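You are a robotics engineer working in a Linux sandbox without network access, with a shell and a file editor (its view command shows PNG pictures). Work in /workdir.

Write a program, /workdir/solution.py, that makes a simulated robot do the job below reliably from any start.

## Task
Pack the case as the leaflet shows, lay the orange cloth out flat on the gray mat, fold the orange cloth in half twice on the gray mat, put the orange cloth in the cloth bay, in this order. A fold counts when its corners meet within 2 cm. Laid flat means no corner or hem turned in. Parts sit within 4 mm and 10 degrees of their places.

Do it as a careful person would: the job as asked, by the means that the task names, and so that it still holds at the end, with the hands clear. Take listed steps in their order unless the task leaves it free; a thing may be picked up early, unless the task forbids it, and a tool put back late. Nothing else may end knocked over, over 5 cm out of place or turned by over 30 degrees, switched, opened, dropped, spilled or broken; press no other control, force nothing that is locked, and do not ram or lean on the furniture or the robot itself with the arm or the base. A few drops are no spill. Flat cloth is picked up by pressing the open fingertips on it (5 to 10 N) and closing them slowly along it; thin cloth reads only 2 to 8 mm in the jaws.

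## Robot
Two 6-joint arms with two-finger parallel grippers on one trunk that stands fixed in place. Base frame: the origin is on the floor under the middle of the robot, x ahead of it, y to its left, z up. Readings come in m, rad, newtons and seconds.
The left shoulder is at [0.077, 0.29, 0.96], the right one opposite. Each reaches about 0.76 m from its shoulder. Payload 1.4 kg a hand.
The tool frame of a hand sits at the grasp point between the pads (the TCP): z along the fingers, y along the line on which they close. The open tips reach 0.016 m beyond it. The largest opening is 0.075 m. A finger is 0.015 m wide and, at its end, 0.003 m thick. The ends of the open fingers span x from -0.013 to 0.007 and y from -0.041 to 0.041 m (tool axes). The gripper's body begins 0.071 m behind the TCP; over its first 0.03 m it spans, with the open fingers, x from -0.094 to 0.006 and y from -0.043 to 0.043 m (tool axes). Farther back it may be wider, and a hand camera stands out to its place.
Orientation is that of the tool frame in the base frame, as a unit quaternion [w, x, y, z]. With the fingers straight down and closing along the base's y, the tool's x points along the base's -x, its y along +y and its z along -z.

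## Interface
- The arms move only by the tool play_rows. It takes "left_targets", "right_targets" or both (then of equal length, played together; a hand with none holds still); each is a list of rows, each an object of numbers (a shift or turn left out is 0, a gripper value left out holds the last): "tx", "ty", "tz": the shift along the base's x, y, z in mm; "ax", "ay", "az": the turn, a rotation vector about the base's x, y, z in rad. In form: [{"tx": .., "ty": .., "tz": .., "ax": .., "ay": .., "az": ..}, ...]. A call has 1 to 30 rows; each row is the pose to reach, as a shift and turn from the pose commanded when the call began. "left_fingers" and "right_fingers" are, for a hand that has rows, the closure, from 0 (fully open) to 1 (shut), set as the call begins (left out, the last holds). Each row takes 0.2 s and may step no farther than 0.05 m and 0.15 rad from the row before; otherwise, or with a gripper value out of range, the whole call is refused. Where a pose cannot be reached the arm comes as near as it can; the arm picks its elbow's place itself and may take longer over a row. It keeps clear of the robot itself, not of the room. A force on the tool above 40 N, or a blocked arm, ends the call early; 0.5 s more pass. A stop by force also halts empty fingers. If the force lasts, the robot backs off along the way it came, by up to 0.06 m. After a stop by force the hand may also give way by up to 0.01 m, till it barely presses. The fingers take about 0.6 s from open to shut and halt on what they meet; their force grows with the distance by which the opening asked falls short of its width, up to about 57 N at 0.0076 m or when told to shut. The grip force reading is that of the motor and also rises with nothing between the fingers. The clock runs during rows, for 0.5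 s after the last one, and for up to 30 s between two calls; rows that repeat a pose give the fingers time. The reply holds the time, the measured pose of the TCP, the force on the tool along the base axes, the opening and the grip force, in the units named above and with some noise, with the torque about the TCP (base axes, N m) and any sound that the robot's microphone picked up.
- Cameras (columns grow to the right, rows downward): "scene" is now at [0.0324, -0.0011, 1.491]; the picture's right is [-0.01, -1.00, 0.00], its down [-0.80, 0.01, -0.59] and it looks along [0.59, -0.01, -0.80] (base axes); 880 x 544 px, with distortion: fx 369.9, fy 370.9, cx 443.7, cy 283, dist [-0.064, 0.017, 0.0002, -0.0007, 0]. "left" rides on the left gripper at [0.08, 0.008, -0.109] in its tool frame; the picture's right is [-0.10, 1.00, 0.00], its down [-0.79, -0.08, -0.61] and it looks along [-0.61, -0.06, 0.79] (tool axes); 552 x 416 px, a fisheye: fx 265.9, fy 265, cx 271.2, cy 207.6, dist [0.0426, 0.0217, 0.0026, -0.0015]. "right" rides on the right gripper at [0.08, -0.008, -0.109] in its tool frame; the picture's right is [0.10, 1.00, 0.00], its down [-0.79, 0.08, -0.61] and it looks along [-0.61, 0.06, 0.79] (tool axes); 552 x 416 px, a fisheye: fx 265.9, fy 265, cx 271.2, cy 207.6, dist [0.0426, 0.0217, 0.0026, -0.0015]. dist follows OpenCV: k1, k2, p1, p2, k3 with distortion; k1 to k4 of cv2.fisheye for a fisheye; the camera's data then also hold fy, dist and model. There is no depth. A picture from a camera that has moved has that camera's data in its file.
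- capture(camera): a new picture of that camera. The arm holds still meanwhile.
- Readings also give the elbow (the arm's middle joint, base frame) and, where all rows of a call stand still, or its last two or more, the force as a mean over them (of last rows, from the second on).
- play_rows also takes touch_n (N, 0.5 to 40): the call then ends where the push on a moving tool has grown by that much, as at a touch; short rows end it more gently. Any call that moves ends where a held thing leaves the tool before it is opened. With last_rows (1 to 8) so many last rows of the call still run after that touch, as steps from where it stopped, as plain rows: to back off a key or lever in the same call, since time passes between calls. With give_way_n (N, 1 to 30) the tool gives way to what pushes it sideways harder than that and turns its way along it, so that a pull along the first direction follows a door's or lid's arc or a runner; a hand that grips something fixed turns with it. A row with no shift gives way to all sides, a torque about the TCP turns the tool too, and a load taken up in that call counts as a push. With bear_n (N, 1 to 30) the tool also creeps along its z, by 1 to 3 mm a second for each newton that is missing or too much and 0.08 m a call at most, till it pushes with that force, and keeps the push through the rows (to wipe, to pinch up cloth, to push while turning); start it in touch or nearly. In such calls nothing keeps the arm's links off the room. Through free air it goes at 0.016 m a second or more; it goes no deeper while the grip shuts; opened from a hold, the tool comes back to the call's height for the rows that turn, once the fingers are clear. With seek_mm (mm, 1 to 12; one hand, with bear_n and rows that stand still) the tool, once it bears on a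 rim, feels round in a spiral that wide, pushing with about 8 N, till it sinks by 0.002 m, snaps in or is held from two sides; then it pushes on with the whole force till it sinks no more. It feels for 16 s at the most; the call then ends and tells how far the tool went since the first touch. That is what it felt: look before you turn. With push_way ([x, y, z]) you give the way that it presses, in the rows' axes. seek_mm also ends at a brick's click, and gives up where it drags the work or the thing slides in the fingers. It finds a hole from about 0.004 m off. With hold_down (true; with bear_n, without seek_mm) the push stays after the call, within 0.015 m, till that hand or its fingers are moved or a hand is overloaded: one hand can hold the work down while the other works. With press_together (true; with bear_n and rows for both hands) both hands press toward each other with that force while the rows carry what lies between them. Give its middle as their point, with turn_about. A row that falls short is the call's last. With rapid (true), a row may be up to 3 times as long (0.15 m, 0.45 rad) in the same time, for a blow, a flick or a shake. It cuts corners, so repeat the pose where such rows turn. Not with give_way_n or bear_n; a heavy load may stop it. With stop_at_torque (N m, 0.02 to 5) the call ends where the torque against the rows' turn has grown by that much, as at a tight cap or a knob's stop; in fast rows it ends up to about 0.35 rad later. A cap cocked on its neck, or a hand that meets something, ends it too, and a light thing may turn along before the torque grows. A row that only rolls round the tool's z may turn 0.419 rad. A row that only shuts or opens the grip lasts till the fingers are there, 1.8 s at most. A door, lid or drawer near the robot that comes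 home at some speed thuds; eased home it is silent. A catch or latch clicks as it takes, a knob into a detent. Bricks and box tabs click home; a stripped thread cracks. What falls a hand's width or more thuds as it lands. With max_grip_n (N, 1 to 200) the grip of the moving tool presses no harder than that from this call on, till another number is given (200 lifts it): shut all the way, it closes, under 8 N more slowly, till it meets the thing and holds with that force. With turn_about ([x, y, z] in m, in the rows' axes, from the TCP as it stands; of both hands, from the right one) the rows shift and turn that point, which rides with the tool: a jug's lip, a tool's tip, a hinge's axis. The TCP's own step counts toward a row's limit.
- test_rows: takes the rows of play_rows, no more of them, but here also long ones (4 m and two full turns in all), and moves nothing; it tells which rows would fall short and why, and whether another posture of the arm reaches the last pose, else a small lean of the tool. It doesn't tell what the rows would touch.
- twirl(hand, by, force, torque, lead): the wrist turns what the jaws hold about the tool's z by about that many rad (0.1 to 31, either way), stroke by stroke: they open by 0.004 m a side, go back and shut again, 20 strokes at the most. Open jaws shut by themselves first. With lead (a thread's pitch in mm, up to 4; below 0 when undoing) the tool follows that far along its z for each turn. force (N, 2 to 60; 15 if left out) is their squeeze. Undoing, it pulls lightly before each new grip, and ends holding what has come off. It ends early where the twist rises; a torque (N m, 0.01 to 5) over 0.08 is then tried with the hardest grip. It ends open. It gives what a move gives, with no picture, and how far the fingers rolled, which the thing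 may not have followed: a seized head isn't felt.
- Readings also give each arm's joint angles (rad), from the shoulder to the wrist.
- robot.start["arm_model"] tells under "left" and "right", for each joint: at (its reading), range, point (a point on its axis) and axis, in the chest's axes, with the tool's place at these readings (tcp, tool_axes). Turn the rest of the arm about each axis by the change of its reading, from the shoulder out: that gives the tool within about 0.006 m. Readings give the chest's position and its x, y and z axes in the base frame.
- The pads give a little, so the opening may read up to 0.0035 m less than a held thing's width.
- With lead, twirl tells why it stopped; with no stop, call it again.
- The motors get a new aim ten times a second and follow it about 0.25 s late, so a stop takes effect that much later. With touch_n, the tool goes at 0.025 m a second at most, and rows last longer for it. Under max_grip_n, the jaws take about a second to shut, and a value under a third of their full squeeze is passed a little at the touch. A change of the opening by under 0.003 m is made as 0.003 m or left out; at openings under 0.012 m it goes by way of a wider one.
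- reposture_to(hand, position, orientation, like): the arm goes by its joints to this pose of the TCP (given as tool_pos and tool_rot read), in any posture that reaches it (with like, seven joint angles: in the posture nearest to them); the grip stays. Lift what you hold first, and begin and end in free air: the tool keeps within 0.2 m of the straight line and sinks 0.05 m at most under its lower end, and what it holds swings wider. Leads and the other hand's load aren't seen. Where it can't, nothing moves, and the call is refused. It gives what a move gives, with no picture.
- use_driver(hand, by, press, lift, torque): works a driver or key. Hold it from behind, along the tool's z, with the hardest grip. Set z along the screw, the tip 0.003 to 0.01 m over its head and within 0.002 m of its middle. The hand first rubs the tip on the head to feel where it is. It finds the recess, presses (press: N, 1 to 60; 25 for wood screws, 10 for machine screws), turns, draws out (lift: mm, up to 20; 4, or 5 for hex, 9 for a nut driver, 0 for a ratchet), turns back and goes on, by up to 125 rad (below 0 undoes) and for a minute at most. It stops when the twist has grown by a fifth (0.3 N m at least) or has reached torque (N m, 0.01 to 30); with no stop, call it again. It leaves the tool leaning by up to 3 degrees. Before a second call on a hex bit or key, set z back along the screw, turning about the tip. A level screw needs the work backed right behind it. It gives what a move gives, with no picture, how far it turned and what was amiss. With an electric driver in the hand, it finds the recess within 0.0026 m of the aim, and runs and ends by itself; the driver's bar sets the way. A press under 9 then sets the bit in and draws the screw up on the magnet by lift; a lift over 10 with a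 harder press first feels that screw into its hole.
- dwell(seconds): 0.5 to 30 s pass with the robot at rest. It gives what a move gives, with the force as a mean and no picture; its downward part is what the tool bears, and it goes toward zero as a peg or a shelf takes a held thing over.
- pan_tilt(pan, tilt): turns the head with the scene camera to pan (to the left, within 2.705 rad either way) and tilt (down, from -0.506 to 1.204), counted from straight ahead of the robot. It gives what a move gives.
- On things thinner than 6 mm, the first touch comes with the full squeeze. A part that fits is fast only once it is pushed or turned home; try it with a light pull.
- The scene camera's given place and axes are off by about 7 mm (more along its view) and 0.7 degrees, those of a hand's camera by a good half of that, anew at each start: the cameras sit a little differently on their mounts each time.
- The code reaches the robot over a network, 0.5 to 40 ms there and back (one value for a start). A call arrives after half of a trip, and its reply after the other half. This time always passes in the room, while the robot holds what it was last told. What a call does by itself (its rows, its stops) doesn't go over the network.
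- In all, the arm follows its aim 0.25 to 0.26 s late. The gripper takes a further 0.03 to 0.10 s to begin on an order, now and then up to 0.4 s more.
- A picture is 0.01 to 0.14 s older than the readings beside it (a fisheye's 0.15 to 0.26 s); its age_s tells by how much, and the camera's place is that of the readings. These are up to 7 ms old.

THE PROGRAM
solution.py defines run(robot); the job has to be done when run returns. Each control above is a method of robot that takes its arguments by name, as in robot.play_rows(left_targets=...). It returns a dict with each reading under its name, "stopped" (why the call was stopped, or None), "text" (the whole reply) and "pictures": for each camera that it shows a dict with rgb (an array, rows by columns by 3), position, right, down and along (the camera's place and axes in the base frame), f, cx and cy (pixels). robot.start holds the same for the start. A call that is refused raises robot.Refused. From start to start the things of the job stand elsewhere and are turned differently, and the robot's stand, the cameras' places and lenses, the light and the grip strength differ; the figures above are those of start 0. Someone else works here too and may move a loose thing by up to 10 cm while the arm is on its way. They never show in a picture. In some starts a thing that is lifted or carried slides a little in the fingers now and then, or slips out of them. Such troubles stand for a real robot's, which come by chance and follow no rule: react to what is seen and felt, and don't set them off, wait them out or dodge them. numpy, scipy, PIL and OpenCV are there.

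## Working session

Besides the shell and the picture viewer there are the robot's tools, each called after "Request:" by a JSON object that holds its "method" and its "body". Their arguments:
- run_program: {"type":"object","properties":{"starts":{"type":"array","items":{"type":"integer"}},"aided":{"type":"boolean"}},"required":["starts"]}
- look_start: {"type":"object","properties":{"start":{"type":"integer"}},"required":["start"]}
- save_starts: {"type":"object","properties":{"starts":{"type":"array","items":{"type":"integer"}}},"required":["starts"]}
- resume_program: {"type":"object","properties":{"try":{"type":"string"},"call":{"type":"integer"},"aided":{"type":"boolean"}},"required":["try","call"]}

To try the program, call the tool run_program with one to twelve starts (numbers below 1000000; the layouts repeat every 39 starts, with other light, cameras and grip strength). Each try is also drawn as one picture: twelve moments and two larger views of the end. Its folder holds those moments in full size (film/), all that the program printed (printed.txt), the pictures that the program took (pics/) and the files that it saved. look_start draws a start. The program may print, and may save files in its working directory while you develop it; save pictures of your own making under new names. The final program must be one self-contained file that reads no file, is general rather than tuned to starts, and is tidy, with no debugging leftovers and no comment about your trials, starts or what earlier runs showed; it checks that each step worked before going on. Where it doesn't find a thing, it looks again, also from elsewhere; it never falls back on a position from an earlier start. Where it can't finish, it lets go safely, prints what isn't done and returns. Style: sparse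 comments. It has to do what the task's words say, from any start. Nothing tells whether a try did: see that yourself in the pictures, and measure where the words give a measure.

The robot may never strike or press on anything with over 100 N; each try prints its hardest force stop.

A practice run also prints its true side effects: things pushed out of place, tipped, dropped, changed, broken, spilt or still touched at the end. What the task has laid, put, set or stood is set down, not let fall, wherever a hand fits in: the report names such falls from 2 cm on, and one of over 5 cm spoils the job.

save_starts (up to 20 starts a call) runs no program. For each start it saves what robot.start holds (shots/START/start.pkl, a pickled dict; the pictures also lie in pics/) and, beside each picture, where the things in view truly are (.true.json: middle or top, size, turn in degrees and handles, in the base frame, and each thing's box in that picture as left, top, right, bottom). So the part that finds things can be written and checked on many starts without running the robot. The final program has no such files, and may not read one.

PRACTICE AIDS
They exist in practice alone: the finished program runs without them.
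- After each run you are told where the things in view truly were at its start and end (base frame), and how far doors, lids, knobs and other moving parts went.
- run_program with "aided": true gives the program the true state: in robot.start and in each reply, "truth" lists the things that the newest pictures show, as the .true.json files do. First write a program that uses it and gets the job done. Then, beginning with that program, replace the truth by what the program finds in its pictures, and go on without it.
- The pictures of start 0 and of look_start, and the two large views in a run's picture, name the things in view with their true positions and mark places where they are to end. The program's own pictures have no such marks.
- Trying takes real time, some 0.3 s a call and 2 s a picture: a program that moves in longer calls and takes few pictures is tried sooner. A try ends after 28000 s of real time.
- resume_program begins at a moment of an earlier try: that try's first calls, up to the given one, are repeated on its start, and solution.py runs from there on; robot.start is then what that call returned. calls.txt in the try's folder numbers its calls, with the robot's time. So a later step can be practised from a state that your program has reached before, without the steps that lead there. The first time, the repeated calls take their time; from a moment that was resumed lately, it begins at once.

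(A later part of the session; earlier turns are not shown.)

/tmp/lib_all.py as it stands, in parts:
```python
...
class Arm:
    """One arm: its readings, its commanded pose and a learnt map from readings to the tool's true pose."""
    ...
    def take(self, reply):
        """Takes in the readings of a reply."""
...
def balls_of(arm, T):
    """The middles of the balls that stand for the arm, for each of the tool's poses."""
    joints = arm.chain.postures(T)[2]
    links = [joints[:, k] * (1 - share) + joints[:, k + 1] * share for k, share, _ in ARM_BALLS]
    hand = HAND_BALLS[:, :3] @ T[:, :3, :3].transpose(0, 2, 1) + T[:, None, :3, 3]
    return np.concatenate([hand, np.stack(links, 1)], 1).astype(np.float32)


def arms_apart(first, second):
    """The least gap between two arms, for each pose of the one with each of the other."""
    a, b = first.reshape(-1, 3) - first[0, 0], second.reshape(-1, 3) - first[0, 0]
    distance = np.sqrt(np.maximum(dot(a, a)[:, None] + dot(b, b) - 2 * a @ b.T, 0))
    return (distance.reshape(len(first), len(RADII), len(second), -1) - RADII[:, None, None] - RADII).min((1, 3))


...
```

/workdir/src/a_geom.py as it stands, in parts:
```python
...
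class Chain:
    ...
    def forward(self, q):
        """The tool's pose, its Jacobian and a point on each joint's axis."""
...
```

```bash
cd /workdir; grep -h "SHORT\|STOP" runs/04[5-9]*/log.txt runs/05*/log.txt | sed 's/^\[[0-9]* [0-9]*s\]//; s/row [0-9]*/row N/g; s/[0-9.]* N/X N/g; s/short by.*//' | sort | uniq -c | sort -rn; grep -c "on the other arm\|robot's body" runs/04[5-9]*/log.txt runs/05*/log.txt | grep -v ":0"; cat src/f_plan.py
```

```text
     34  DEVSTOP
     15    SHORT right hand out of reach, approached as far as the arm can: rowX N (rowX N: the arm would meet the robot's body; 
     12    STOP stopped in rowX N (right hand): the force on the tool passed its limit at X N (the readings are from after the stop); the commanded pose is now the measured one
     11    SHORT left hand out of reach, approached as far as the arm can: rowX N (rowX N: the arm would meet the robot's body; 
      6    STOP stopped in rowX N (right hand): the held thing left the tool; the commanded pose is now the measured one
      6    SHORT right hand out of reach, approached as far as the arm can: rowX N (rowX N: the arm would meet the other arm; 
      4    STOP stopped in rowX N (left hand): the force on the tool passed its limit at X N (the readings are from after the stop) (hand on the other arm); the commanded pose is now the measured one
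      2    STOP stopped in rowX N (left hand): the held thing left the tool; the commanded pose is now the measured one
      1    SHORT left hand out of reach, approached as far as the arm can: rowX N (rowX N: the arm would meet the other arm; 
runs/045_start25/log.txt:3
runs/049_start11/log.txt:2
runs/049_start25/log.txt:1
runs/051_start25/log.txt:2
runs/051_start32/log.txt:1
runs/051_start4/log.txt:3
runs/052_start12/log.txt:1
runs/052_start15/log.txt:1
runs/052_start25/log.txt:2
runs/053_start11/log.txt:12
runs/053_start25/log.txt:1
runs/053_start32/log.txt:1


PAD = vec(-0.002, 0.0, 0.009)
# A finger along tool z, from its root to its tip: z, how far it spans toward -x, its thickness.
FINGER_SIZE = np.array([[-0.078, -0.050, -0.012, TIP], [-0.094, -0.065, -0.030, -0.008], [0.028, 0.023, 0.0076, 0.003]])
CLEAR_Z = 0.86


def outside(*gaps):
    gaps = np.array(gaps)
    return np.linalg.norm(np.maximum(gaps, 0), axis=0) + np.minimum(gaps.max(0), 0)


def hand_gap(points, width):
    """Distances of points in the tool's frame from the fingers, the gripper's body, the wrist and the camera."""
    x, y, z = points.T
    span, thickness = (np.interp(z, FINGER_SIZE[0], size) for size in FINGER_SIZE[1:])
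    out = np.abs(y) - width / 2
    return np.min([outside(0.75 * (span - x), x - 0.006, -out, 0.9 * (out - thickness), z - TIP, -0.078 - z),
                   outside(-0.094 - x, x - 0.006, np.abs(y) - 0.05, z + 0.068, -0.135 - z),
                   outside(np.hypot(x + 0.044, y) - 0.04, z + 0.1, -0.26 - z),
                   np.sqrt((x - np.clip(x, 0, 0.086)) ** 2 + y ** 2 + (z + 0.116) ** 2) - 0.018], 0)


def hand_outline(width):
    """Points of the hand that could touch a floor, in the tool's frame."""
    z = np.linspace(-0.078, TIP, 12)
    span, thickness = (np.interp(z, FINGER_SIZE[0], size) for size in FINGER_SIZE[1:])
    fingers = [np.c_[x, side * (width / 2 + out), z] for x in (span, 0 * z + 0.006) for side in (-1, 1)
               for out in (0 * z, thickness)]
    camera = [(0.086 + 0.017 * np.sin(a), y, 0.017 * np.cos(a) - 0.116) for a in (0, 0.8, 1.6) for y in (-0.02, 0.02)]
    return np.vstack(fingers + [camera, list(itertools.product((-0.094,), (-0.04, 0.04), (-0.07, -0.135)))])


class Room:
    """What the hand has to keep clear of."""

    def __init__(self, site, bodies=()):
        self.site = site
        y, z = np.mgrid[-0.39:0.5:0.015, 0:0.27:0.015].reshape(2, -1)
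        keep = (y > -0.13) | ((y < -0.16) & (z < 0.13))
        leaflet_and_shirt = np.c_[np.where(y > -0.13, 0.19 + 0.36 * z, 0.2 + 0.5 * z), y, TABLE_Z + z][keep]
        pegs = [ring_edge(top, PEG_RADIUS, ANY, 12)[:, :3] for top in (TALL_PEG, SHORT_PEG)]
        stand = np.vstack([np.mgrid[0.04:0.166:0.0125, -0.44:0.441:0.011, 0.863:0.864].reshape(3, -1).T,
                           np.mgrid[0.165:0.166, -0.44:0.441:0.011, 0.815:0.86:0.012].reshape(3, -1).T])
        self.points = np.vstack([apply(site.poses["case"], np.vstack([leaflet_and_shirt, *pegs])), stand, *bodies])

    def clearance(self, T, width, near=None):
        """How far the hand at this pose stays from things, and how far above its least height over the floor."""
        points = self.points if near is None else near
        outline = hand_outline(width)
        low = apply(T, outline) - (0.0025 + 0.04 * np.maximum(-outline[:, 2:], 0)) * UP
        low = low[low[:, 2] < RIM_Z + 0.01]
        around = low + 0.003 * np.array([[[1, 1, 0]], [[1, -1, 0]], [[-1, 1, 0]], [[-1, -1, 0]]])
        return (np.min(hand_gap(apply(inverse(T), points), width), initial=0.05),
                np.min(low[:, 2] - self.site.floor(around), initial=0.01))

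    def over_case(self, T, width):
        """Whether the hand at this pose stays above the case and its board."""
        points = apply(T, hand_outline(width)) + 0.005 * np.array([[[1, 1, 0]], [[1, -1, 0]], [[-1, 1, 0]], [[-1, -1, 0]]])
        floor = self.site.floor(points)
        return not np.any((floor > BAY_Z * self.site.within("case", points, CASE_HALF)) & (floor > TABLE_Z)
                          & (points[..., 2] < floor + 0.004))

    def around(self, point, reach=0.2):
        return self.points[np.linalg.norm(self.points - point, axis=1) < reach]


def lifted(T, width, load=None, z=CLEAR_Z):
    """The pose straight above at which the hand and its load (points in the tool's frame) stay over this height."""
    points = hand_outline(width) if load is None else np.vstack([hand_outline(width), load])
    return shifted(T, max(0.0, z - apply(T, points)[:, 2].min()) * UP)


class Grasp:
    """A way to hold a part: the tool's pose in the part's frame."""

    def __init__(self, point, axes, width, cost=0.0):
        self.T, self.width, self.cost = pose(point, axes) @ pose(-PAD), width, cost
        self.opening = min(width + 0.02, OPEN)
        self.letting_go = min(width + 0.012, OPEN)


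def plain_grasps(shape):
    ways = [(0.0, 2 * shape.radius, 0.0)]
    if isinstance(shape, Block):
        ways.append((np.pi / 2, 2 * shape.half[0], 3.0))
    return [Grasp(height * UP, facing_down(yaw, lean), width, cost + 0.3 * k + 0.5 * (lean < 0))
            for yaw, width, cost in ways for k, height in enumerate(shape.holds)
            for lean in (0, 0.15, 0.3, 0.42, 0.55, -0.15, -0.3, -0.42, -0.55)]


def turning_grasps(shape, T):
    """Grasps of a part that is off its foot, to carry it level or, by a quarter turn, to right it."""
    up = T[2, :3]
    if isinstance(shape, Block):
        points, width, yaws = np.outer((0.015, 0.021), UP), 2 * shape.half[0], (-np.pi / 2, np.pi / 2)
    else:
        bearing = np.arctan2(up[1], up[0])
        points, width, yaws = np.outer(shape.holds, UP), 2 * shape.radius, (bearing, bearing + np.pi)
    return [Grasp(point + back * up, facing_down(yaw, lean), width, 100 * back)
            for point in points for back in (0.0, 0.003, 0.005) for yaw in yaws
            for lean in np.arange(-np.pi, np.pi, np.pi / 24)]


class Planner:
    """Chooses the grasp and the tool's poses for carrying a part from one pose to one of several others."""

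    def __init__(self, arm, room):
        self.arm, self.room, self.barred = arm, room, []

    def _ranked(self, poses, width, load, steepest):
        ranked, near = [], {}
        for T, cost in poses:
            tilt = np.arccos(np.clip(-T[2, 2], -1, 1))
            if tilt > steepest or any(norm(gap(T, other)) < 0.01 for other in self.barred):
                continue
            cell = tuple(T[:2, 3] // 0.05)
            if cell not in near:
                near[cell] = self.room.around(T[:3, 3], 0.25)
            aside, above = self.room.clearance(T, width, near[cell])
            if aside > 0.002 and above > -0.0005:
                facing = unit(self.arm.base[:2] - T[:2, 3]) @ unit(T[:2, 0])
                ranked.append([cost + 3 * tilt ** 2 + 8 * max(0.0, 1 - aside / 0.018) ** 2 + 0.3 * (1 - facing),
                               T, lifted(T, width, load)])
        return sorted(ranked, key=lambda entry: entry[0])

    def _reached(self, ranked, limit):
        best = (limit, None)
        for cost, T, high in ranked:
            if cost >= best[0]:
                break
            ease = self.arm.ease(T)
            ease = min(ease, self.arm.ease(high)) if ease > 0 else ease
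            if ease > 0:
                best = min(best, (cost + 3 * max(0.0, 1 - ease / 0.3) ** 2, T), key=lambda entry: entry[0])
        return best

    def carry(self, shape, grasps, sources, goals, steepest=0.7):
        """The cheapest (cost, grasp, tool pose to pick, tool pose to place), or None. Goals come with a cost each."""
        options = []
        for grasp in grasps:
            load = apply(inverse(grasp.T), shape.hull[::5])
            picks = self._ranked([(T @ grasp.T, 0.0) for T in sources], grasp.opening, load, steepest)
            places = picks and self._ranked([(T @ grasp.T, cost) for T, cost in goals], grasp.letting_go, load, steepest)
            if places:
                options.append((grasp.cost + picks[0][0] + places[0][0], grasp, picks, places))
        best = (np.inf, None)
        for least, grasp, picks, places in sorted(options, key=lambda option: option[0]):
            if least >= best[0]:
                break
            pick_cost, pick = self._reached(picks, best[0] - least + picks[0][0])
            if pick is not None:
                place_cost, place = self._reached(places, best[0] - grasp.cost - pick_cost)
                if place is not None:
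                    best = (grasp.cost + pick_cost + place_cost, grasp, pick, place)
        return best if best[1] else None
```

```bash
cd /workdir; cat dev.py py.sh; cat > /tmp/body.py <<'EOF'
from dev import *
import glob,pickle,re
for f in sorted(glob.glob('runs/04[5-9]*/rec.pkl')+glob.glob('runs/05*/rec.pkl')):
    start,rec=pickle.load(open(f,'rb'))
    arms={n:Arm(n,start) for n in ('left','right')}
    last=-9
    for i,(n,k,r) in enumerate(rec):
        t=r.get('text','')
        if n=='play_rows' and ("robot's body" in t or 'other arm' in t):
            if i-last<2: last=i; continue
            last=i
            for a in arms.values(): a.take(r)
            m=re.search(r"(left|right) hand out of reach",t) or re.search(r"\((left|right) hand\)",t)
            a=arms[m[1]]; P=a.chain.forward(a.q)[2]
            B=[balls_of(x,x.read[None]) for x in arms.values()]
            print(f[5:-8],i+1,m[1],'body' if "body" in t else 'HIT' if 'hand on' in t else 'arm','elb',P[2].round(2),'wr',P[3].round(2),'tcp',a.read[:3,3].round(3),'z',a.read[:3,2].round(2),'x',a.read[:3,0].round(2),'q',a.q.round(2),'apart %.3f'%arms_apart(*B)[0,0])
EOF
timeout 300 ./py.sh /tmp/body.py > /tmp/body.txt 2>&1; cat /tmp/body.txt; sed -n 150,249p src/a_geom.py
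```

```text
import sys,glob,pickle,time,os
src=''.join(open(f).read() for f in sorted(glob.glob('/workdir/src/[a-y]_*.py')))
open('/tmp/lib_all.py','w').write(src)
exec(compile(src,'/tmp/lib_all.py','exec'))
np.set_printoptions(precision=4,suppress=True,linewidth=200)
from truth import truth
def unpack_views(ds):
    out=[]
    for d in ds:
        v=View.__new__(View); v.__dict__.update(d); v._tones={}; v.shades=None; out.append(v)
        if isinstance(v.rgb,bytes): v.rgb=cv2.imdecode(np.frombuffer(v.rgb,np.uint8),1); v.blind=np.unpackbits(v.blind)[:v.height*v.width].reshape(v.height,v.width)>0
    return out
def load_cp(path):
    n,d=pickle.load(open(path,'rb'))
    site=Site.__new__(Site); site.__dict__.update(d['site'])
    return site,unpack_views(d['extra'].get('views',[])),d
def tile(ims,cols,out):
    h=max(i.shape[0] for i in ims); w=max(i.shape[1] for i in ims)
    ims=[cv2.copyMakeBorder(i,0,h-i.shape[0],0,w-i.shape[1],0) for i in ims]
    while len(ims)%cols: ims.append(ims[0]*0)
    cv2.imwrite(out,np.vstack([np.hstack(ims[i:i+cols]) for i in range(0,len(ims),cols)])[...,::-1])
TRUE_NAMES={'head cleaner bottle':'cleaner bottle'}
def true_parts(s,site,T=None):
    T=T or truth(s%39); C=site.poses['case']; off=-vec(*[t for t in truth(s%39) if t['name']=='tape care case'][0]['centre'][:2],0)
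    out={}
    for t in T:
        n=TRUE_NAMES.get(t['name'],t['name'])
        if n=='leader roll': n='red leader roll' if 'red leader roll' not in out else 'green leader roll'
        if n in SHAPES and n not in out: out[n]=(apply(C,t['centre']+off),np.radians(t['yaw'])+rotvec(C[:3,:3])[2],t['tilt'])
    return out
STARTS=(0,1,4,7,8,11,14,19,25,32,33,35)
def log(*a):
    if os.environ.get('L'): print(*a)
class FakeRobot:
    Refused=RuntimeError
    def __init__(s,start): s.start=start
def load_rig(path):
    site,views,d=load_cp(path); rig=Rig(FakeRobot(d['start'])); rig.site=site; rig.scene_fix=d['fix']
    for k,a in rig.arms.items(): a.__dict__.update(d['arms'][k])
    return rig,views,d
PICS=0
def true_cloth(*a): pass
HOOK=None
def peek(*a): pass
#!/bin/bash
cd /workdir; export OMP_NUM_THREADS=1 OPENBLAS_NUM_THREADS=1 OPENCV_FOR_THREADS_NUM=1; PYTHONPATH=$PYTHONPATH:/workdir exec python3 "$@"
045_start25 30 right body elb [ 0.13 -0.19  1.2 ] wr [ 0.22 -0.06  1.  ] tcp [ 0.223 -0.059  0.758] z [-0.02  0.2  -0.98] x [ 0.08 -0.98 -0.2 ] q [ 0.99  0.43  2.27  0.28  1.45 -0.65] apart 0.075
045_start25 42 right body elb [ 0.14 -0.16  1.18] wr [ 0.22 -0.    1.  ] tcp [ 0.206 -0.03   0.757] z [-0.04  0.08 -1.  ] x [-0.22 -0.97 -0.07] q [ 1.08  0.57  2.05  0.47  1.5  -0.28] apart 0.030
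049_start11 58 left body elb [0.14 0.23 1.21] wr [0.24 0.15 1.  ] tcp [0.243 0.185 0.755] z [ 0.03 -0.02 -1.  ] x [-0.09  1.   -0.03] q [ 0.7   0.32  2.51  0.28  1.57 -0.78] apart 0.065
049_start25 67 left body elb [0.14 0.14 1.17] wr [ 0.23 -0.02  1.  ] tcp [ 0.265 -0.086  0.768] z [ 0.26 -0.41 -0.88] x [-0.55  0.69 -0.48] q [1.08 0.63 1.94 0.07 1.61 0.16] apart 0.064
051_start25 45 left body elb [0.14 0.28 1.22] wr [0.22 0.25 0.98] tcp [0.238 0.159 0.76 ] z [ 0.05 -0.31 -0.95] x [ 0.05 -0.95  0.31] q [ 0.28  0.24  2.81 -0.05  1.28  1.93] apart 0.061
051_start32 298 left body elb [0.18 0.29 1.2 ] wr [0.23 0.28 0.96] tcp [0.259 0.157 0.766] z [ 0.2  -0.54 -0.81] x [-0.63 -0.71  0.32] q [ 0.11  0.39  2.79 -0.35  1.03  1.13] apart 0.054
051_start4 143 right arm elb [ 0.15 -0.06  1.08] wr [0.23 0.16 1.01] tcp [0.244 0.233 0.773] z [-0.01  0.46 -0.89] x [ 0.15 -0.88 -0.46] q [ 1.23  1.09  1.03  0.57  1.41 -0.46] apart 0.000
051_start4 298 right body elb [ 0.17 -0.15  1.17] wr [ 0.28 -0.01  0.99] tcp [0.283 0.089 0.769] z [ 0.16  0.37 -0.91] x [-0.96  0.26 -0.06] q [0.92 0.67 1.9  0.16 1.47 1.2 ] apart 0.266
052_start12 152 left body elb [0.18 0.3  1.2 ] wr [0.28 0.29 0.97] tcp [0.287 0.191 0.759] z [ 0.18 -0.46 -0.87] x [-0.84 -0.54  0.11] q [ 0.03  0.39  2.6  -0.08  1.1   0.69] apart 0.061
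052_start15 164 left body elb [0.21 0.33 1.19] wr [0.28 0.34 0.95] tcp [0.282 0.222 0.754] z [ 0.19 -0.61 -0.77] x [-0.84 -0.51  0.2 ] q [-0.2   0.53  2.56 -0.03  0.89  0.45] apart 0.079
052_start25 70 left body elb [0.14 0.14 1.17] wr [ 0.23 -0.03  1.  ] tcp [ 0.263 -0.1    0.768] z [ 0.25 -0.42 -0.87] x [-0.53  0.69 -0.49] q [1.1  0.66 1.88 0.09 1.61 0.16] apart 0.061
052_start25 238 left body elb [0.17 0.29 1.21] wr [0.26 0.28 0.97] tcp [0.27  0.174 0.76 ] z [ 0.16 -0.45 -0.88] x [-0.79 -0.59  0.16] q [ 0.12  0.36  2.66 -0.11  1.13  0.85] apart 0.056
053_start11 20 right body elb [ 0.11 -0.17  1.2 ] wr [ 0.19 -0.    1.03] tcp [0.254 0.118 0.826] z [ 0.38  0.59 -0.71] x [-0.41 -0.58 -0.71] q [ 1.16  0.46  2.09 -0.18  1.69  0.15] apart 0.055
053_start11 31 left HIT elb [0.19 0.23 1.19] wr [0.42 0.13 1.17] tcp [0.408 0.033 0.955] z [ 0.04 -0.35 -0.94] x [-0.75 -0.63  0.2 ] q [0.45 0.51 1.36 1.07 1.27 1.21] apart -0.005
053_start11 34 left HIT elb [0.18 0.24 1.2 ] wr [0.41 0.13 1.19] tcp [0.427 0.02  0.985] z [ 0.18 -0.44 -0.88] x [-0.77 -0.62  0.16] q [0.45 0.44 1.4  0.92 1.24 1.23] apart -0.012
053_start11 48 right body elb [ 0.11 -0.19  1.2 ] wr [ 0.18 -0.02  1.03] tcp [0.239 0.109 0.831] z [ 0.32  0.64 -0.7 ] x [-0.34 -0.62 -0.71] q [ 1.17  0.4   2.16 -0.21  1.61  0.07] apart 0.052
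053_start11 59 left HIT elb [0.19 0.23 1.19] wr [0.41 0.12 1.18] tcp [0.413 0.026 0.959] z [ 0.11 -0.32 -0.94] x [-0.77 -0.63  0.13] q [0.48 0.5  1.36 1.04 1.33 1.22] apart -0.004
053_start11 62 left HIT elb [0.18 0.24 1.2 ] wr [0.4  0.12 1.2 ] tcp [0.436 0.009 0.993] z [ 0.25 -0.43 -0.87] x [-0.78 -0.62  0.09] q [0.48 0.43 1.38 0.88 1.3  1.24] apart -0.010
053_start19 72 right arm elb [ 0.16 -0.07  1.09] wr [0.25 0.15 1.01] tcp [0.283 0.215 0.772] z [ 0.23  0.4  -0.89] x [-0.36 -0.81 -0.46] q [1.18 1.07 1.06 0.53 1.63 0.02] apart 0.009
053_start19 80 right arm elb [ 0.15 -0.12  1.15] wr [0.26 0.1  1.14] tcp [0.298 0.161 0.909] z [ 0.23  0.38 -0.9 ] x [-0.36 -0.82 -0.44] q [ 1.11  0.75  1.11  0.83  1.61 -0.04] apart 0.007
053_start25 70 left body elb [0.14 0.14 1.17] wr [ 0.23 -0.03  1.  ] tcp [ 0.262 -0.097  0.768] z [ 0.24 -0.41 -0.88] x [-0.54  0.7  -0.47] q [1.09 0.66 1.88 0.1  1.6  0.16] apart 0.060
053_start32 73 left arm elb [0.14 0.28 1.22] wr [0.38 0.23 1.16] tcp [0.358 0.132 0.951] z [ 0.   -0.39 -0.92] x [-0.58 -0.75  0.32] q [0.21 0.22 1.8  1.02 1.18 1.18] apart 0.013
053_start32 153 left body elb [0.16 0.28 1.21] wr [0.26 0.26 0.98] tcp [0.297 0.161 0.765] z [ 0.27 -0.42 -0.86] x [-0.83 -0.55  0.01] q [ 0.19  0.33  2.65 -0.23  1.2   0.85] apart 0.070
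053_start4 88 right arm elb [ 0.14 -0.07  1.1 ] wr [0.23 0.15 1.01] tcp [0.242 0.22  0.774] z [-0.01  0.47 -0.88] x [ 0.14 -0.87 -0.46] q [ 1.22  1.02  1.16  0.5   1.4  -0.46] apart 0.004
053_start4 96 right arm elb [ 0.14 -0.12  1.16] wr [0.25 0.1  1.15] tcp [0.264 0.171 0.912] z [-0.    0.46 -0.89] x [ 0.14 -0.88 -0.46] q [ 1.14  0.72  1.14  0.85  1.37 -0.53] apart 0.007
053_start7 81 right arm elb [ 0.15 -0.09  1.12] wr [0.25 0.14 1.04] tcp [0.265 0.174 0.798] z [ 0.02  0.34 -0.94] x [ 0.12 -0.93 -0.34] q [ 1.17  0.94  1.17  0.69  1.46 -0.51] apart 0.006
    def tones(self, blur):
        """Brightness and the red and green shares of it."""
        if blur not in self._tones:
            smooth = cv2.GaussianBlur(self.rgb.astype(np.float32), (0, 0), blur) + 8
            total = smooth.sum(2)
            self._tones[blur] = np.dstack([total / 3, smooth[..., 0] / total, smooth[..., 1] / total])
        return self._tones[blur]

    def cover(self, points, margin=4):
        """Marks what lies behind the convex body with these corners as not seen."""
        mask = np.zeros(self.blind.shape, np.uint8)
        hull = cv2.convexHull(np.clip(self.project(points), -2000, 3000).astype(np.int32))
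        cv2.fillConvexPoly(mask, hull, 1)
        cv2.polylines(mask, [hull], True, 1, 2 * margin + 1)
        self.blind = self.blind | (mask > 0)

    def sees(self, pixels, margin=3):
        u, v = pixels[..., 0], pixels[..., 1]
        inside = (u >= margin) & (u < self.width - margin) & (v >= margin) & (v < self.height - margin)
        rows = np.clip(np.round(v), 0, self.height - 1).astype(int)
        columns = np.clip(np.round(u), 0, self.width - 1).astype(int)
        return inside & ~self.blind[rows, columns]


def sample(image, pixels):
    """Bilinear values of a float32 image at pixels of any shape."""
    flat = np.asarray(pixels, np.float32).reshape(-1, 2)
    padded = np.zeros(((len(flat) // 1024 + 1) * 1024, 2), np.float32)
    padded[:len(flat)] = flat
    out = cv2.remap(image, padded.reshape(-1, 1024, 2), None, cv2.INTER_LINEAR, borderMode=cv2.BORDER_REPLICATE)
    return out.reshape((-1,) + image.shape[2:])[:len(flat)].reshape(np.shape(pixels)[:-1] + image.shape[2:])


class Chain:
    """Kinematics of one arm, from the model that the robot gives."""

    def __init__(self, model, chest):
        self.used = [i for i, axis in enumerate(model["axis"]) if norm(axis) > 0.5]
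        self.home = np.array(model["at"])[self.used]
        self.limits = np.array(model["range"])[self.used]
        self.points = apply(chest, np.array(model["point"])[self.used])
        self.axes = unit(np.array(model["axis"])[self.used]) @ chest[:3, :3].T
        u, _, vt = np.linalg.svd(np.array(model["tool_axes"]).T)
        self.tool = chest @ pose(model["tcp"], u @ vt)
        wrist = self.points[4] + self.axes[4] * ((self.points[5] - self.points[4]) @ self.axes[4])
        self.wrist = apply(inverse(self.tool), wrist)
        self.lengths = np.linalg.norm(np.diff(np.vstack([self.points[1:4], wrist]), axis=0), axis=1)
        self.zero, _, turns = self._layout(self.tool[None])
        self.signs = np.sign(np.sum(turns[0] * self.axes, 1))

    def _layout(self, T):
        """For tool poses, elbow up: the angles between the links, the joints' places and their axes."""
        x, y, z = T[:, :3, :3].transpose(2, 0, 1)
        wrist = T[:, :3, :3] @ self.wrist + T[:, :3, 3]
        out = unit((wrist - self.points[0]) * (1, 1, 0))
        side = np.cross(UP, out)
        link = unit(z - side * dot(z, side)[:, None])
        ahead = np.cross(link, side)
        offset = self.points[1] - self.points[0]
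        shoulder = self.points[0] + norm(offset[:2]) * out + offset[2] * UP
        upper, lower, last = self.lengths
        span = wrist - last * link - shoulder
        bend = np.arccos(np.clip((dot(span, span) - upper ** 2 - lower ** 2) / (2 * upper * lower), -1, 1))
        pitch = np.arctan2(dot(span, out), span[:, 2]) - np.arctan2(lower * np.sin(bend), upper + lower * np.cos(bend))
        elbow = shoulder + upper * (np.sin(pitch)[:, None] * out + np.cos(pitch)[:, None] * UP)
        angles = np.c_[np.arctan2(out[:, 1], out[:, 0]), pitch, bend,
                       np.arctan2(dot(link, out), link[:, 2]) - pitch - bend,
                       np.arcsin(np.clip(dot(z, side), -1, 1)), np.arctan2(dot(y, ahead), -dot(x, ahead))]
        return (angles, np.stack([shoulder, elbow, shoulder + span, wrist + 0.04 * ahead], 1),
                np.stack([0 * z + UP, side, side, side, ahead, z], 1))

    def postures(self, T):
        """For tool poses: elbow-up joint angles, the elbow's bend, and the shoulder, the elbow and the wrist's motors."""
        angles, joints, _ = self._layout(np.reshape(T, (-1, 4, 4)))
        middle = self.limits.mean(1)
        return middle + wrap(self.home + self.signs * (angles - self.zero) - middle), angles[:, 2], joints

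    def forward(self, q):
        """The tool's pose, its Jacobian and a point on each joint's axis."""
        T = np.eye(4)
        points, axes = np.zeros((6, 3)), np.zeros((6, 3))
        for i in range(6):
            points[i], axes[i] = T[:3, :3] @ self.points[i] + T[:3, 3], T[:3, :3] @ self.axes[i]
            R = rot(self.axes[i] * (q[i] - self.home[i]))
            T = T @ pose(self.points[i] - R @ self.points[i], R)
        T = T @ self.tool
        return T, np.vstack([np.cross(axes, T[:3, 3] - points).T, axes.T]), points

    def solve(self, T, q=None):
        """Joint angles for a tool pose and how far they stay inside their ranges (negative: out of reach)."""
        q = np.array(self.home if q is None else q)
        for _ in range(40):
            now, J, _ = self.forward(q)
            miss = gap(now, T)
            if norm(miss) < 2e-4:
                return q, float(np.min(np.minimum(q - self.limits[:, 0], self.limits[:, 1] - q)))
            step = J.T @ np.linalg.solve(J @ J.T + 1e-5 * np.eye(6), miss)
            q = np.clip(q + step * min(1.0, 0.5 / (np.abs(step).max() + 1e-9)),
                        self.limits[:, 0] - 0.3, self.limits[:, 1] + 0.3)
        return q, -1.0
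```

```bash
cd /workdir; cat rel.py; for r in 050 052 053; do python3 rel.py $r | sed 's/| top[^|]*//g; s/| hel[^|]*//g; s/| arr[^|]*//g; s/| lat[^|]*//g; s/| way[^|]*//g; s/| str[^|]*//g' | cut -c1-420; done
```

```text
# corners relative to the bottom one (LB), in stack order LT RT RB, from fold 2 on
import sys,re,glob,ast,numpy as np
for run in sys.argv[1:]:
  for d in sorted(glob.glob('runs/%s*'%run)):
    rows=[];order=None;out=''
    for l in open(d+'/log.txt'):
        m=re.match(r'\[(\d+) \d+s\] (.*?) ?TRUE open (\S+) top \S+ corners (.*)',l)
        if m:
            c=np.array(ast.literal_eval(m[4])); note=m[2].strip(); last=c
            if order is not None and np.linalg.norm(c[:,None]-c,axis=2).max()<200 and note!='trailed':
                r=c[order]-c[order[0]]; out+=' | %s %s [%d]'%(note[:3] or '-',' '.join('%d,%d,%d'%tuple(p) for p in r[1:]),np.linalg.norm(c[:,None]-c,axis=2).max())
        elif 'checkpoint flat' in l:
            k=np.argsort(last[:,0]); near=k[:2][np.argsort(last[k[:2],1])]; far=k[2:][np.argsort(last[k[2:],1])]; order=[far[1],near[1],near[0],far[0]]
        elif 'BADFOLD' in l: order=None; out+=' BAD'
        elif order is not None and '  shut' in l and 'f1' in seen: w=l.split(); out+=' {%.1f@%d}'%(float(w[-2])*1000,float(w[-1]))
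        elif order is not None and ' area' in l and l.strip().endswith(']') and out: out+=' L'+l.strip().split('[')[-1][:-1].replace('  ',' ')
        if 'checkpoint' in l: seen=l.split()[3]
    if out: print(d[5:],out)
050_start28  {3.3@16} | - 10,7,-1 14,0,12 4,2,19 [21] L137 135 131 119 | shu 9,8,0 11,2,7 2,4,13 [15] | - 9,9,-1 11,1,9 3,3,16 [19] L131 135 129 122 | shu 9,9,-1 10,2,3 1,2,12 [16] | bay 5,1,1 6,-3,1 -14,-16,5 [25]
050_start34  {2.9@8} | - 17,0,1 7,3,2 1,-9,2 [18] L138 125 134 132 | shu 16,2,1 5,4,2 0,-10,1 [20] | bay 15,0,2 6,0,3 -2,-15,0 [22]
050_start36  {2.4@51} | - 13,-1,1 8,6,8 5,-2,6 [13] L139 131 136 131 | shu 12,-1,2 8,6,9 5,-7,6 [13] | bay 10,-7,2 7,-5,6 3,-18,4 [18]
050_start37  {2.8@50} | - 9,1,1 0,-2,11 8,-1,6 [13] L139 134 132 126 | shu 9,1,1 0,-1,10 6,-6,7 [12] | bay 4,4,-4 5,0,7 -8,-52,4 [57] | - 4,4,-4 5,0,7 -8,-52,4 [57] L134 132 117 116 BAD
050_start38  {2.2@55} | - 9,-1,2 1,5,9 -4,-3,6 [13] L138 133 130 131 | shu 9,0,2 1,4,9 -4,-7,6 [15] | bay 9,0,2 2,5,7 -1,-5,6 [11]
050_start41  {2.8@5} | - 16,3,1 2,7,6 -4,-6,1 [21] L139 133 127 138
050_start42  {2.5@12} | - 13,3,2 6,6,8 3,2,10 [13] L143 131 129 128 | shu 13,3,2 5,6,6 2,-2,8 [13] | bay 12,4,2 8,3,6 2,-22,3 [27] | - 12,4,2 8,3,6 2,-22,3 [27] L132 138 133 146 BAD
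050_start45  {3.2@7} | - 10,0,3 1,26,0 0,21,0 [27] L142 152 120 141 BAD
050_start48  {2.8@6} | - 5,-4,2 10,14,6 2,-2,2 [19] L139 134 116 142 | shu 6,-4,2 9,11,6 1,-6,2 [19] | bay 5,-4,2 12,3,6 6,-13,2 [17]
050_start49  {2.7@14} | - 14,-1,2 3,10,6 -2,2,2 [16] L139 137 121 136 | shu 13,-1,2 0,6,6 -4,-6,1 [17] | bay 12,1,2 -4,-2,2 -4,-12,-1 [20] | - 12,1,2 -4,-2,2 -4,-12,-1 [20] BAD
050_start51  {2.9@10} | - 13,-2,3 0,6,8 -4,-2,6 [17] L139 141 124 137 | shu 12,-1,3 -1,2,8 -4,-11,5 [18] | bay 12,0,2 -1,-1,5 -5,-15,2 [22]
052_start10  {3.7@16} | - 4,0,2 -1,18,4 -5,4,3 [18] L136 135 112 139 BAD
052_start11  {2.7@12} | - -6,-1,0 -4,0,3 9,-2,21 [25] L128 131 128 127 | shu -10,-1,0 -6,3,2 4,1,12 [18] | bay -11,-3,2 -6,-3,5 -2,-10,11 [15]
052_start12  {2.7@13} | - 3,-5,2 -8,8,3 -6,-3,3 [17] L131 139 117 133 | shu 2,-4,2 -8,5,5 -6,-10,4 [15] | bay 2,-11,1 -6,-9,3 -8,-26,3 [27]
052_start13  {3.0@7} | - 3,-2,2 6,12,7 1,6,8 [15] L134 138 120 138 | shu 2,-1,2 3,13,4 0,4,6 [14] | bay 2,-1,1 8,10,6 5,-3,6 [14]
052_start15  {2.2@51} | - 6,-4,2 -8,4,5 -2,-5,8 [16] L135 138 121 135 | shu 5,-3,3 -8,1,4 -3,-11,6 [13] | bay 5,-1,3 -4,1,4 -3,-13,5 [14]
052_start2  {7.5@33} L129 200 131 201 BAD
052_start25  {7.0@17} L 94 259 132 264 BAD L128 272 134 266 {3.1@12} | - 5,-1,2 -5,5,2 1,-1,4 [11] L136 138 121 133 | shu 3,-2,3 -6,3,3 -1,-9,3 [13] | bay 2,0,2 -5,1,2 -3,-13,1 [14]
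052_start3  {2.1@54} | - 3,-3,2 1,7,8 10,-5,16 [19] L136 138 124 140 | shu 3,-3,1 1,7,5 8,-3,8 [12] | bay 2,-2,2 10,3,8 15,-8,11 [20]
052_start6  {2.7@9} | - -1,-2,2 5,21,2 4,16,2 [23] L133 144 115 138 | shu -1,-2,1 6,18,1 5,13,2 [21] | bay 1,-1,2 12,12,5 11,7,5 [17]
052_start8  {7.4@22} BAD
052_start9  {2.7@7} | - 7,0,3 -4,4,2 -3,-3,3 [11] L137 136 131 132 | shu 7,0,3 -4,4,1 -3,-4,4 [11] | bay 6,0,3 -2,0,5 -2,-11,5 [13]
053_start0  {2.2@57} | - 6,3,1 -4,3,0 0,0,9 [10] L136 136 114 132 BAD L120 271 129 264 {1.9@56} 
053_start1  {2.9@14} | - 3,-3,0 3,1,2 -1,-7,-1 [9] L137 134 128 128 | shu 3,-3,1 -1,0,1 -2,-11,0 [11] | bay 3,-1,1 5,1,2 2,-13,2 [14] | - 3,-1,1 5,1,2 2,-13,2 [14] L136 119 152 139 BAD L122 274 123 263 {1.9@57} | - 2,2,3 4,6,4 19,5,8 [21] L137 131 132 132 | shu -1,3,1 0,6,1 12,6,6 [14] | bay 1,1,4 4,2,4 10,-5,8 [13]
053_start11  {2.2@57} | - 23,-3,-2 7,-4,25 7,-8,31 [37] L140 133 128 128 | shu 18,0,-2 3,-1,13 3,-3,20 [26] | bay 13,0,8 7,-4,24 -1,-16,27 [31]
053_start19  {2.2@50} | - 6,-1,0 -4,7,0 1,2,3 [12] L136 143 120 135 | shu 5,0,1 -7,6,0 -2,-2,3 [13] | bay 4,0,1 2,4,3 4,-8,3 [12]
053_start25  {2.3@59} | - 4,-2,0 -20,12,3 -17,10,6 [27] L138 151 123 131 BAD L130 272 128 266 {2.0@58} | - -3,3,3 -9,26,0 -2,28,5 [28] L138 148 122 143 BAD
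053_start32  {3.7@15} | - 0,6,2 1,8,7 -4,-1,5 [10] L137 136 134 134 | shu -1,7,1 0,10,3 -6,1,3 [10] | bay 0,4,4 8,5,6 1,-4,4 [11]
053_start33  {8.1@27} L126 268 131 260 {6.2@26} L124 268 132 263 {7.0@23} L126 269 132 264 {2.4@49} | - 2,-4,1 0,16,1 0,12,7 [20] L138 142 114 134 BAD
053_start35  {7.3@17} L129 271 129 262 {4.6@6} | - 0,4,4 -8,-4,14 -6,-9,18 [21] L137 136 133 135 | shu -2,4,4 -6,-5,11 -4,-8,13 [15] | bay -1,1,6 -6,-9,10 -7,-12,14 [19] | - -1,1,6 -6,-9,10 -7,-12,14 [19] L134 138 140 139 BAD
053_start4  {2.3@56} | - -1,2,0 5,16,8 5,3,24 [24] L140 135 118 138 | shu -3,2,0 2,17,4 1,8,10 [17] | bay -2,-1,3 5,8,12 -4,-7,8 [17]
053_start7  {3.1@57} | - 8,-1,1 -12,-9,7 2,-6,3 [22] L126 119 141 124 | shu 3,-3,2 -14,-10,9 0,-7,4 [19] | bay 2,-1,2 -12,-4,7 -2,-11,4 [15]
053_start8  {4.6@10} | - 9,1,2 12,7,12 0,-2,10 [18] L141 134 133 127 | shu 9,1,2 11,7,9 0,-2,9 [15] | bay 8,0,3 14,5,9 8,-4,9 [17]
```

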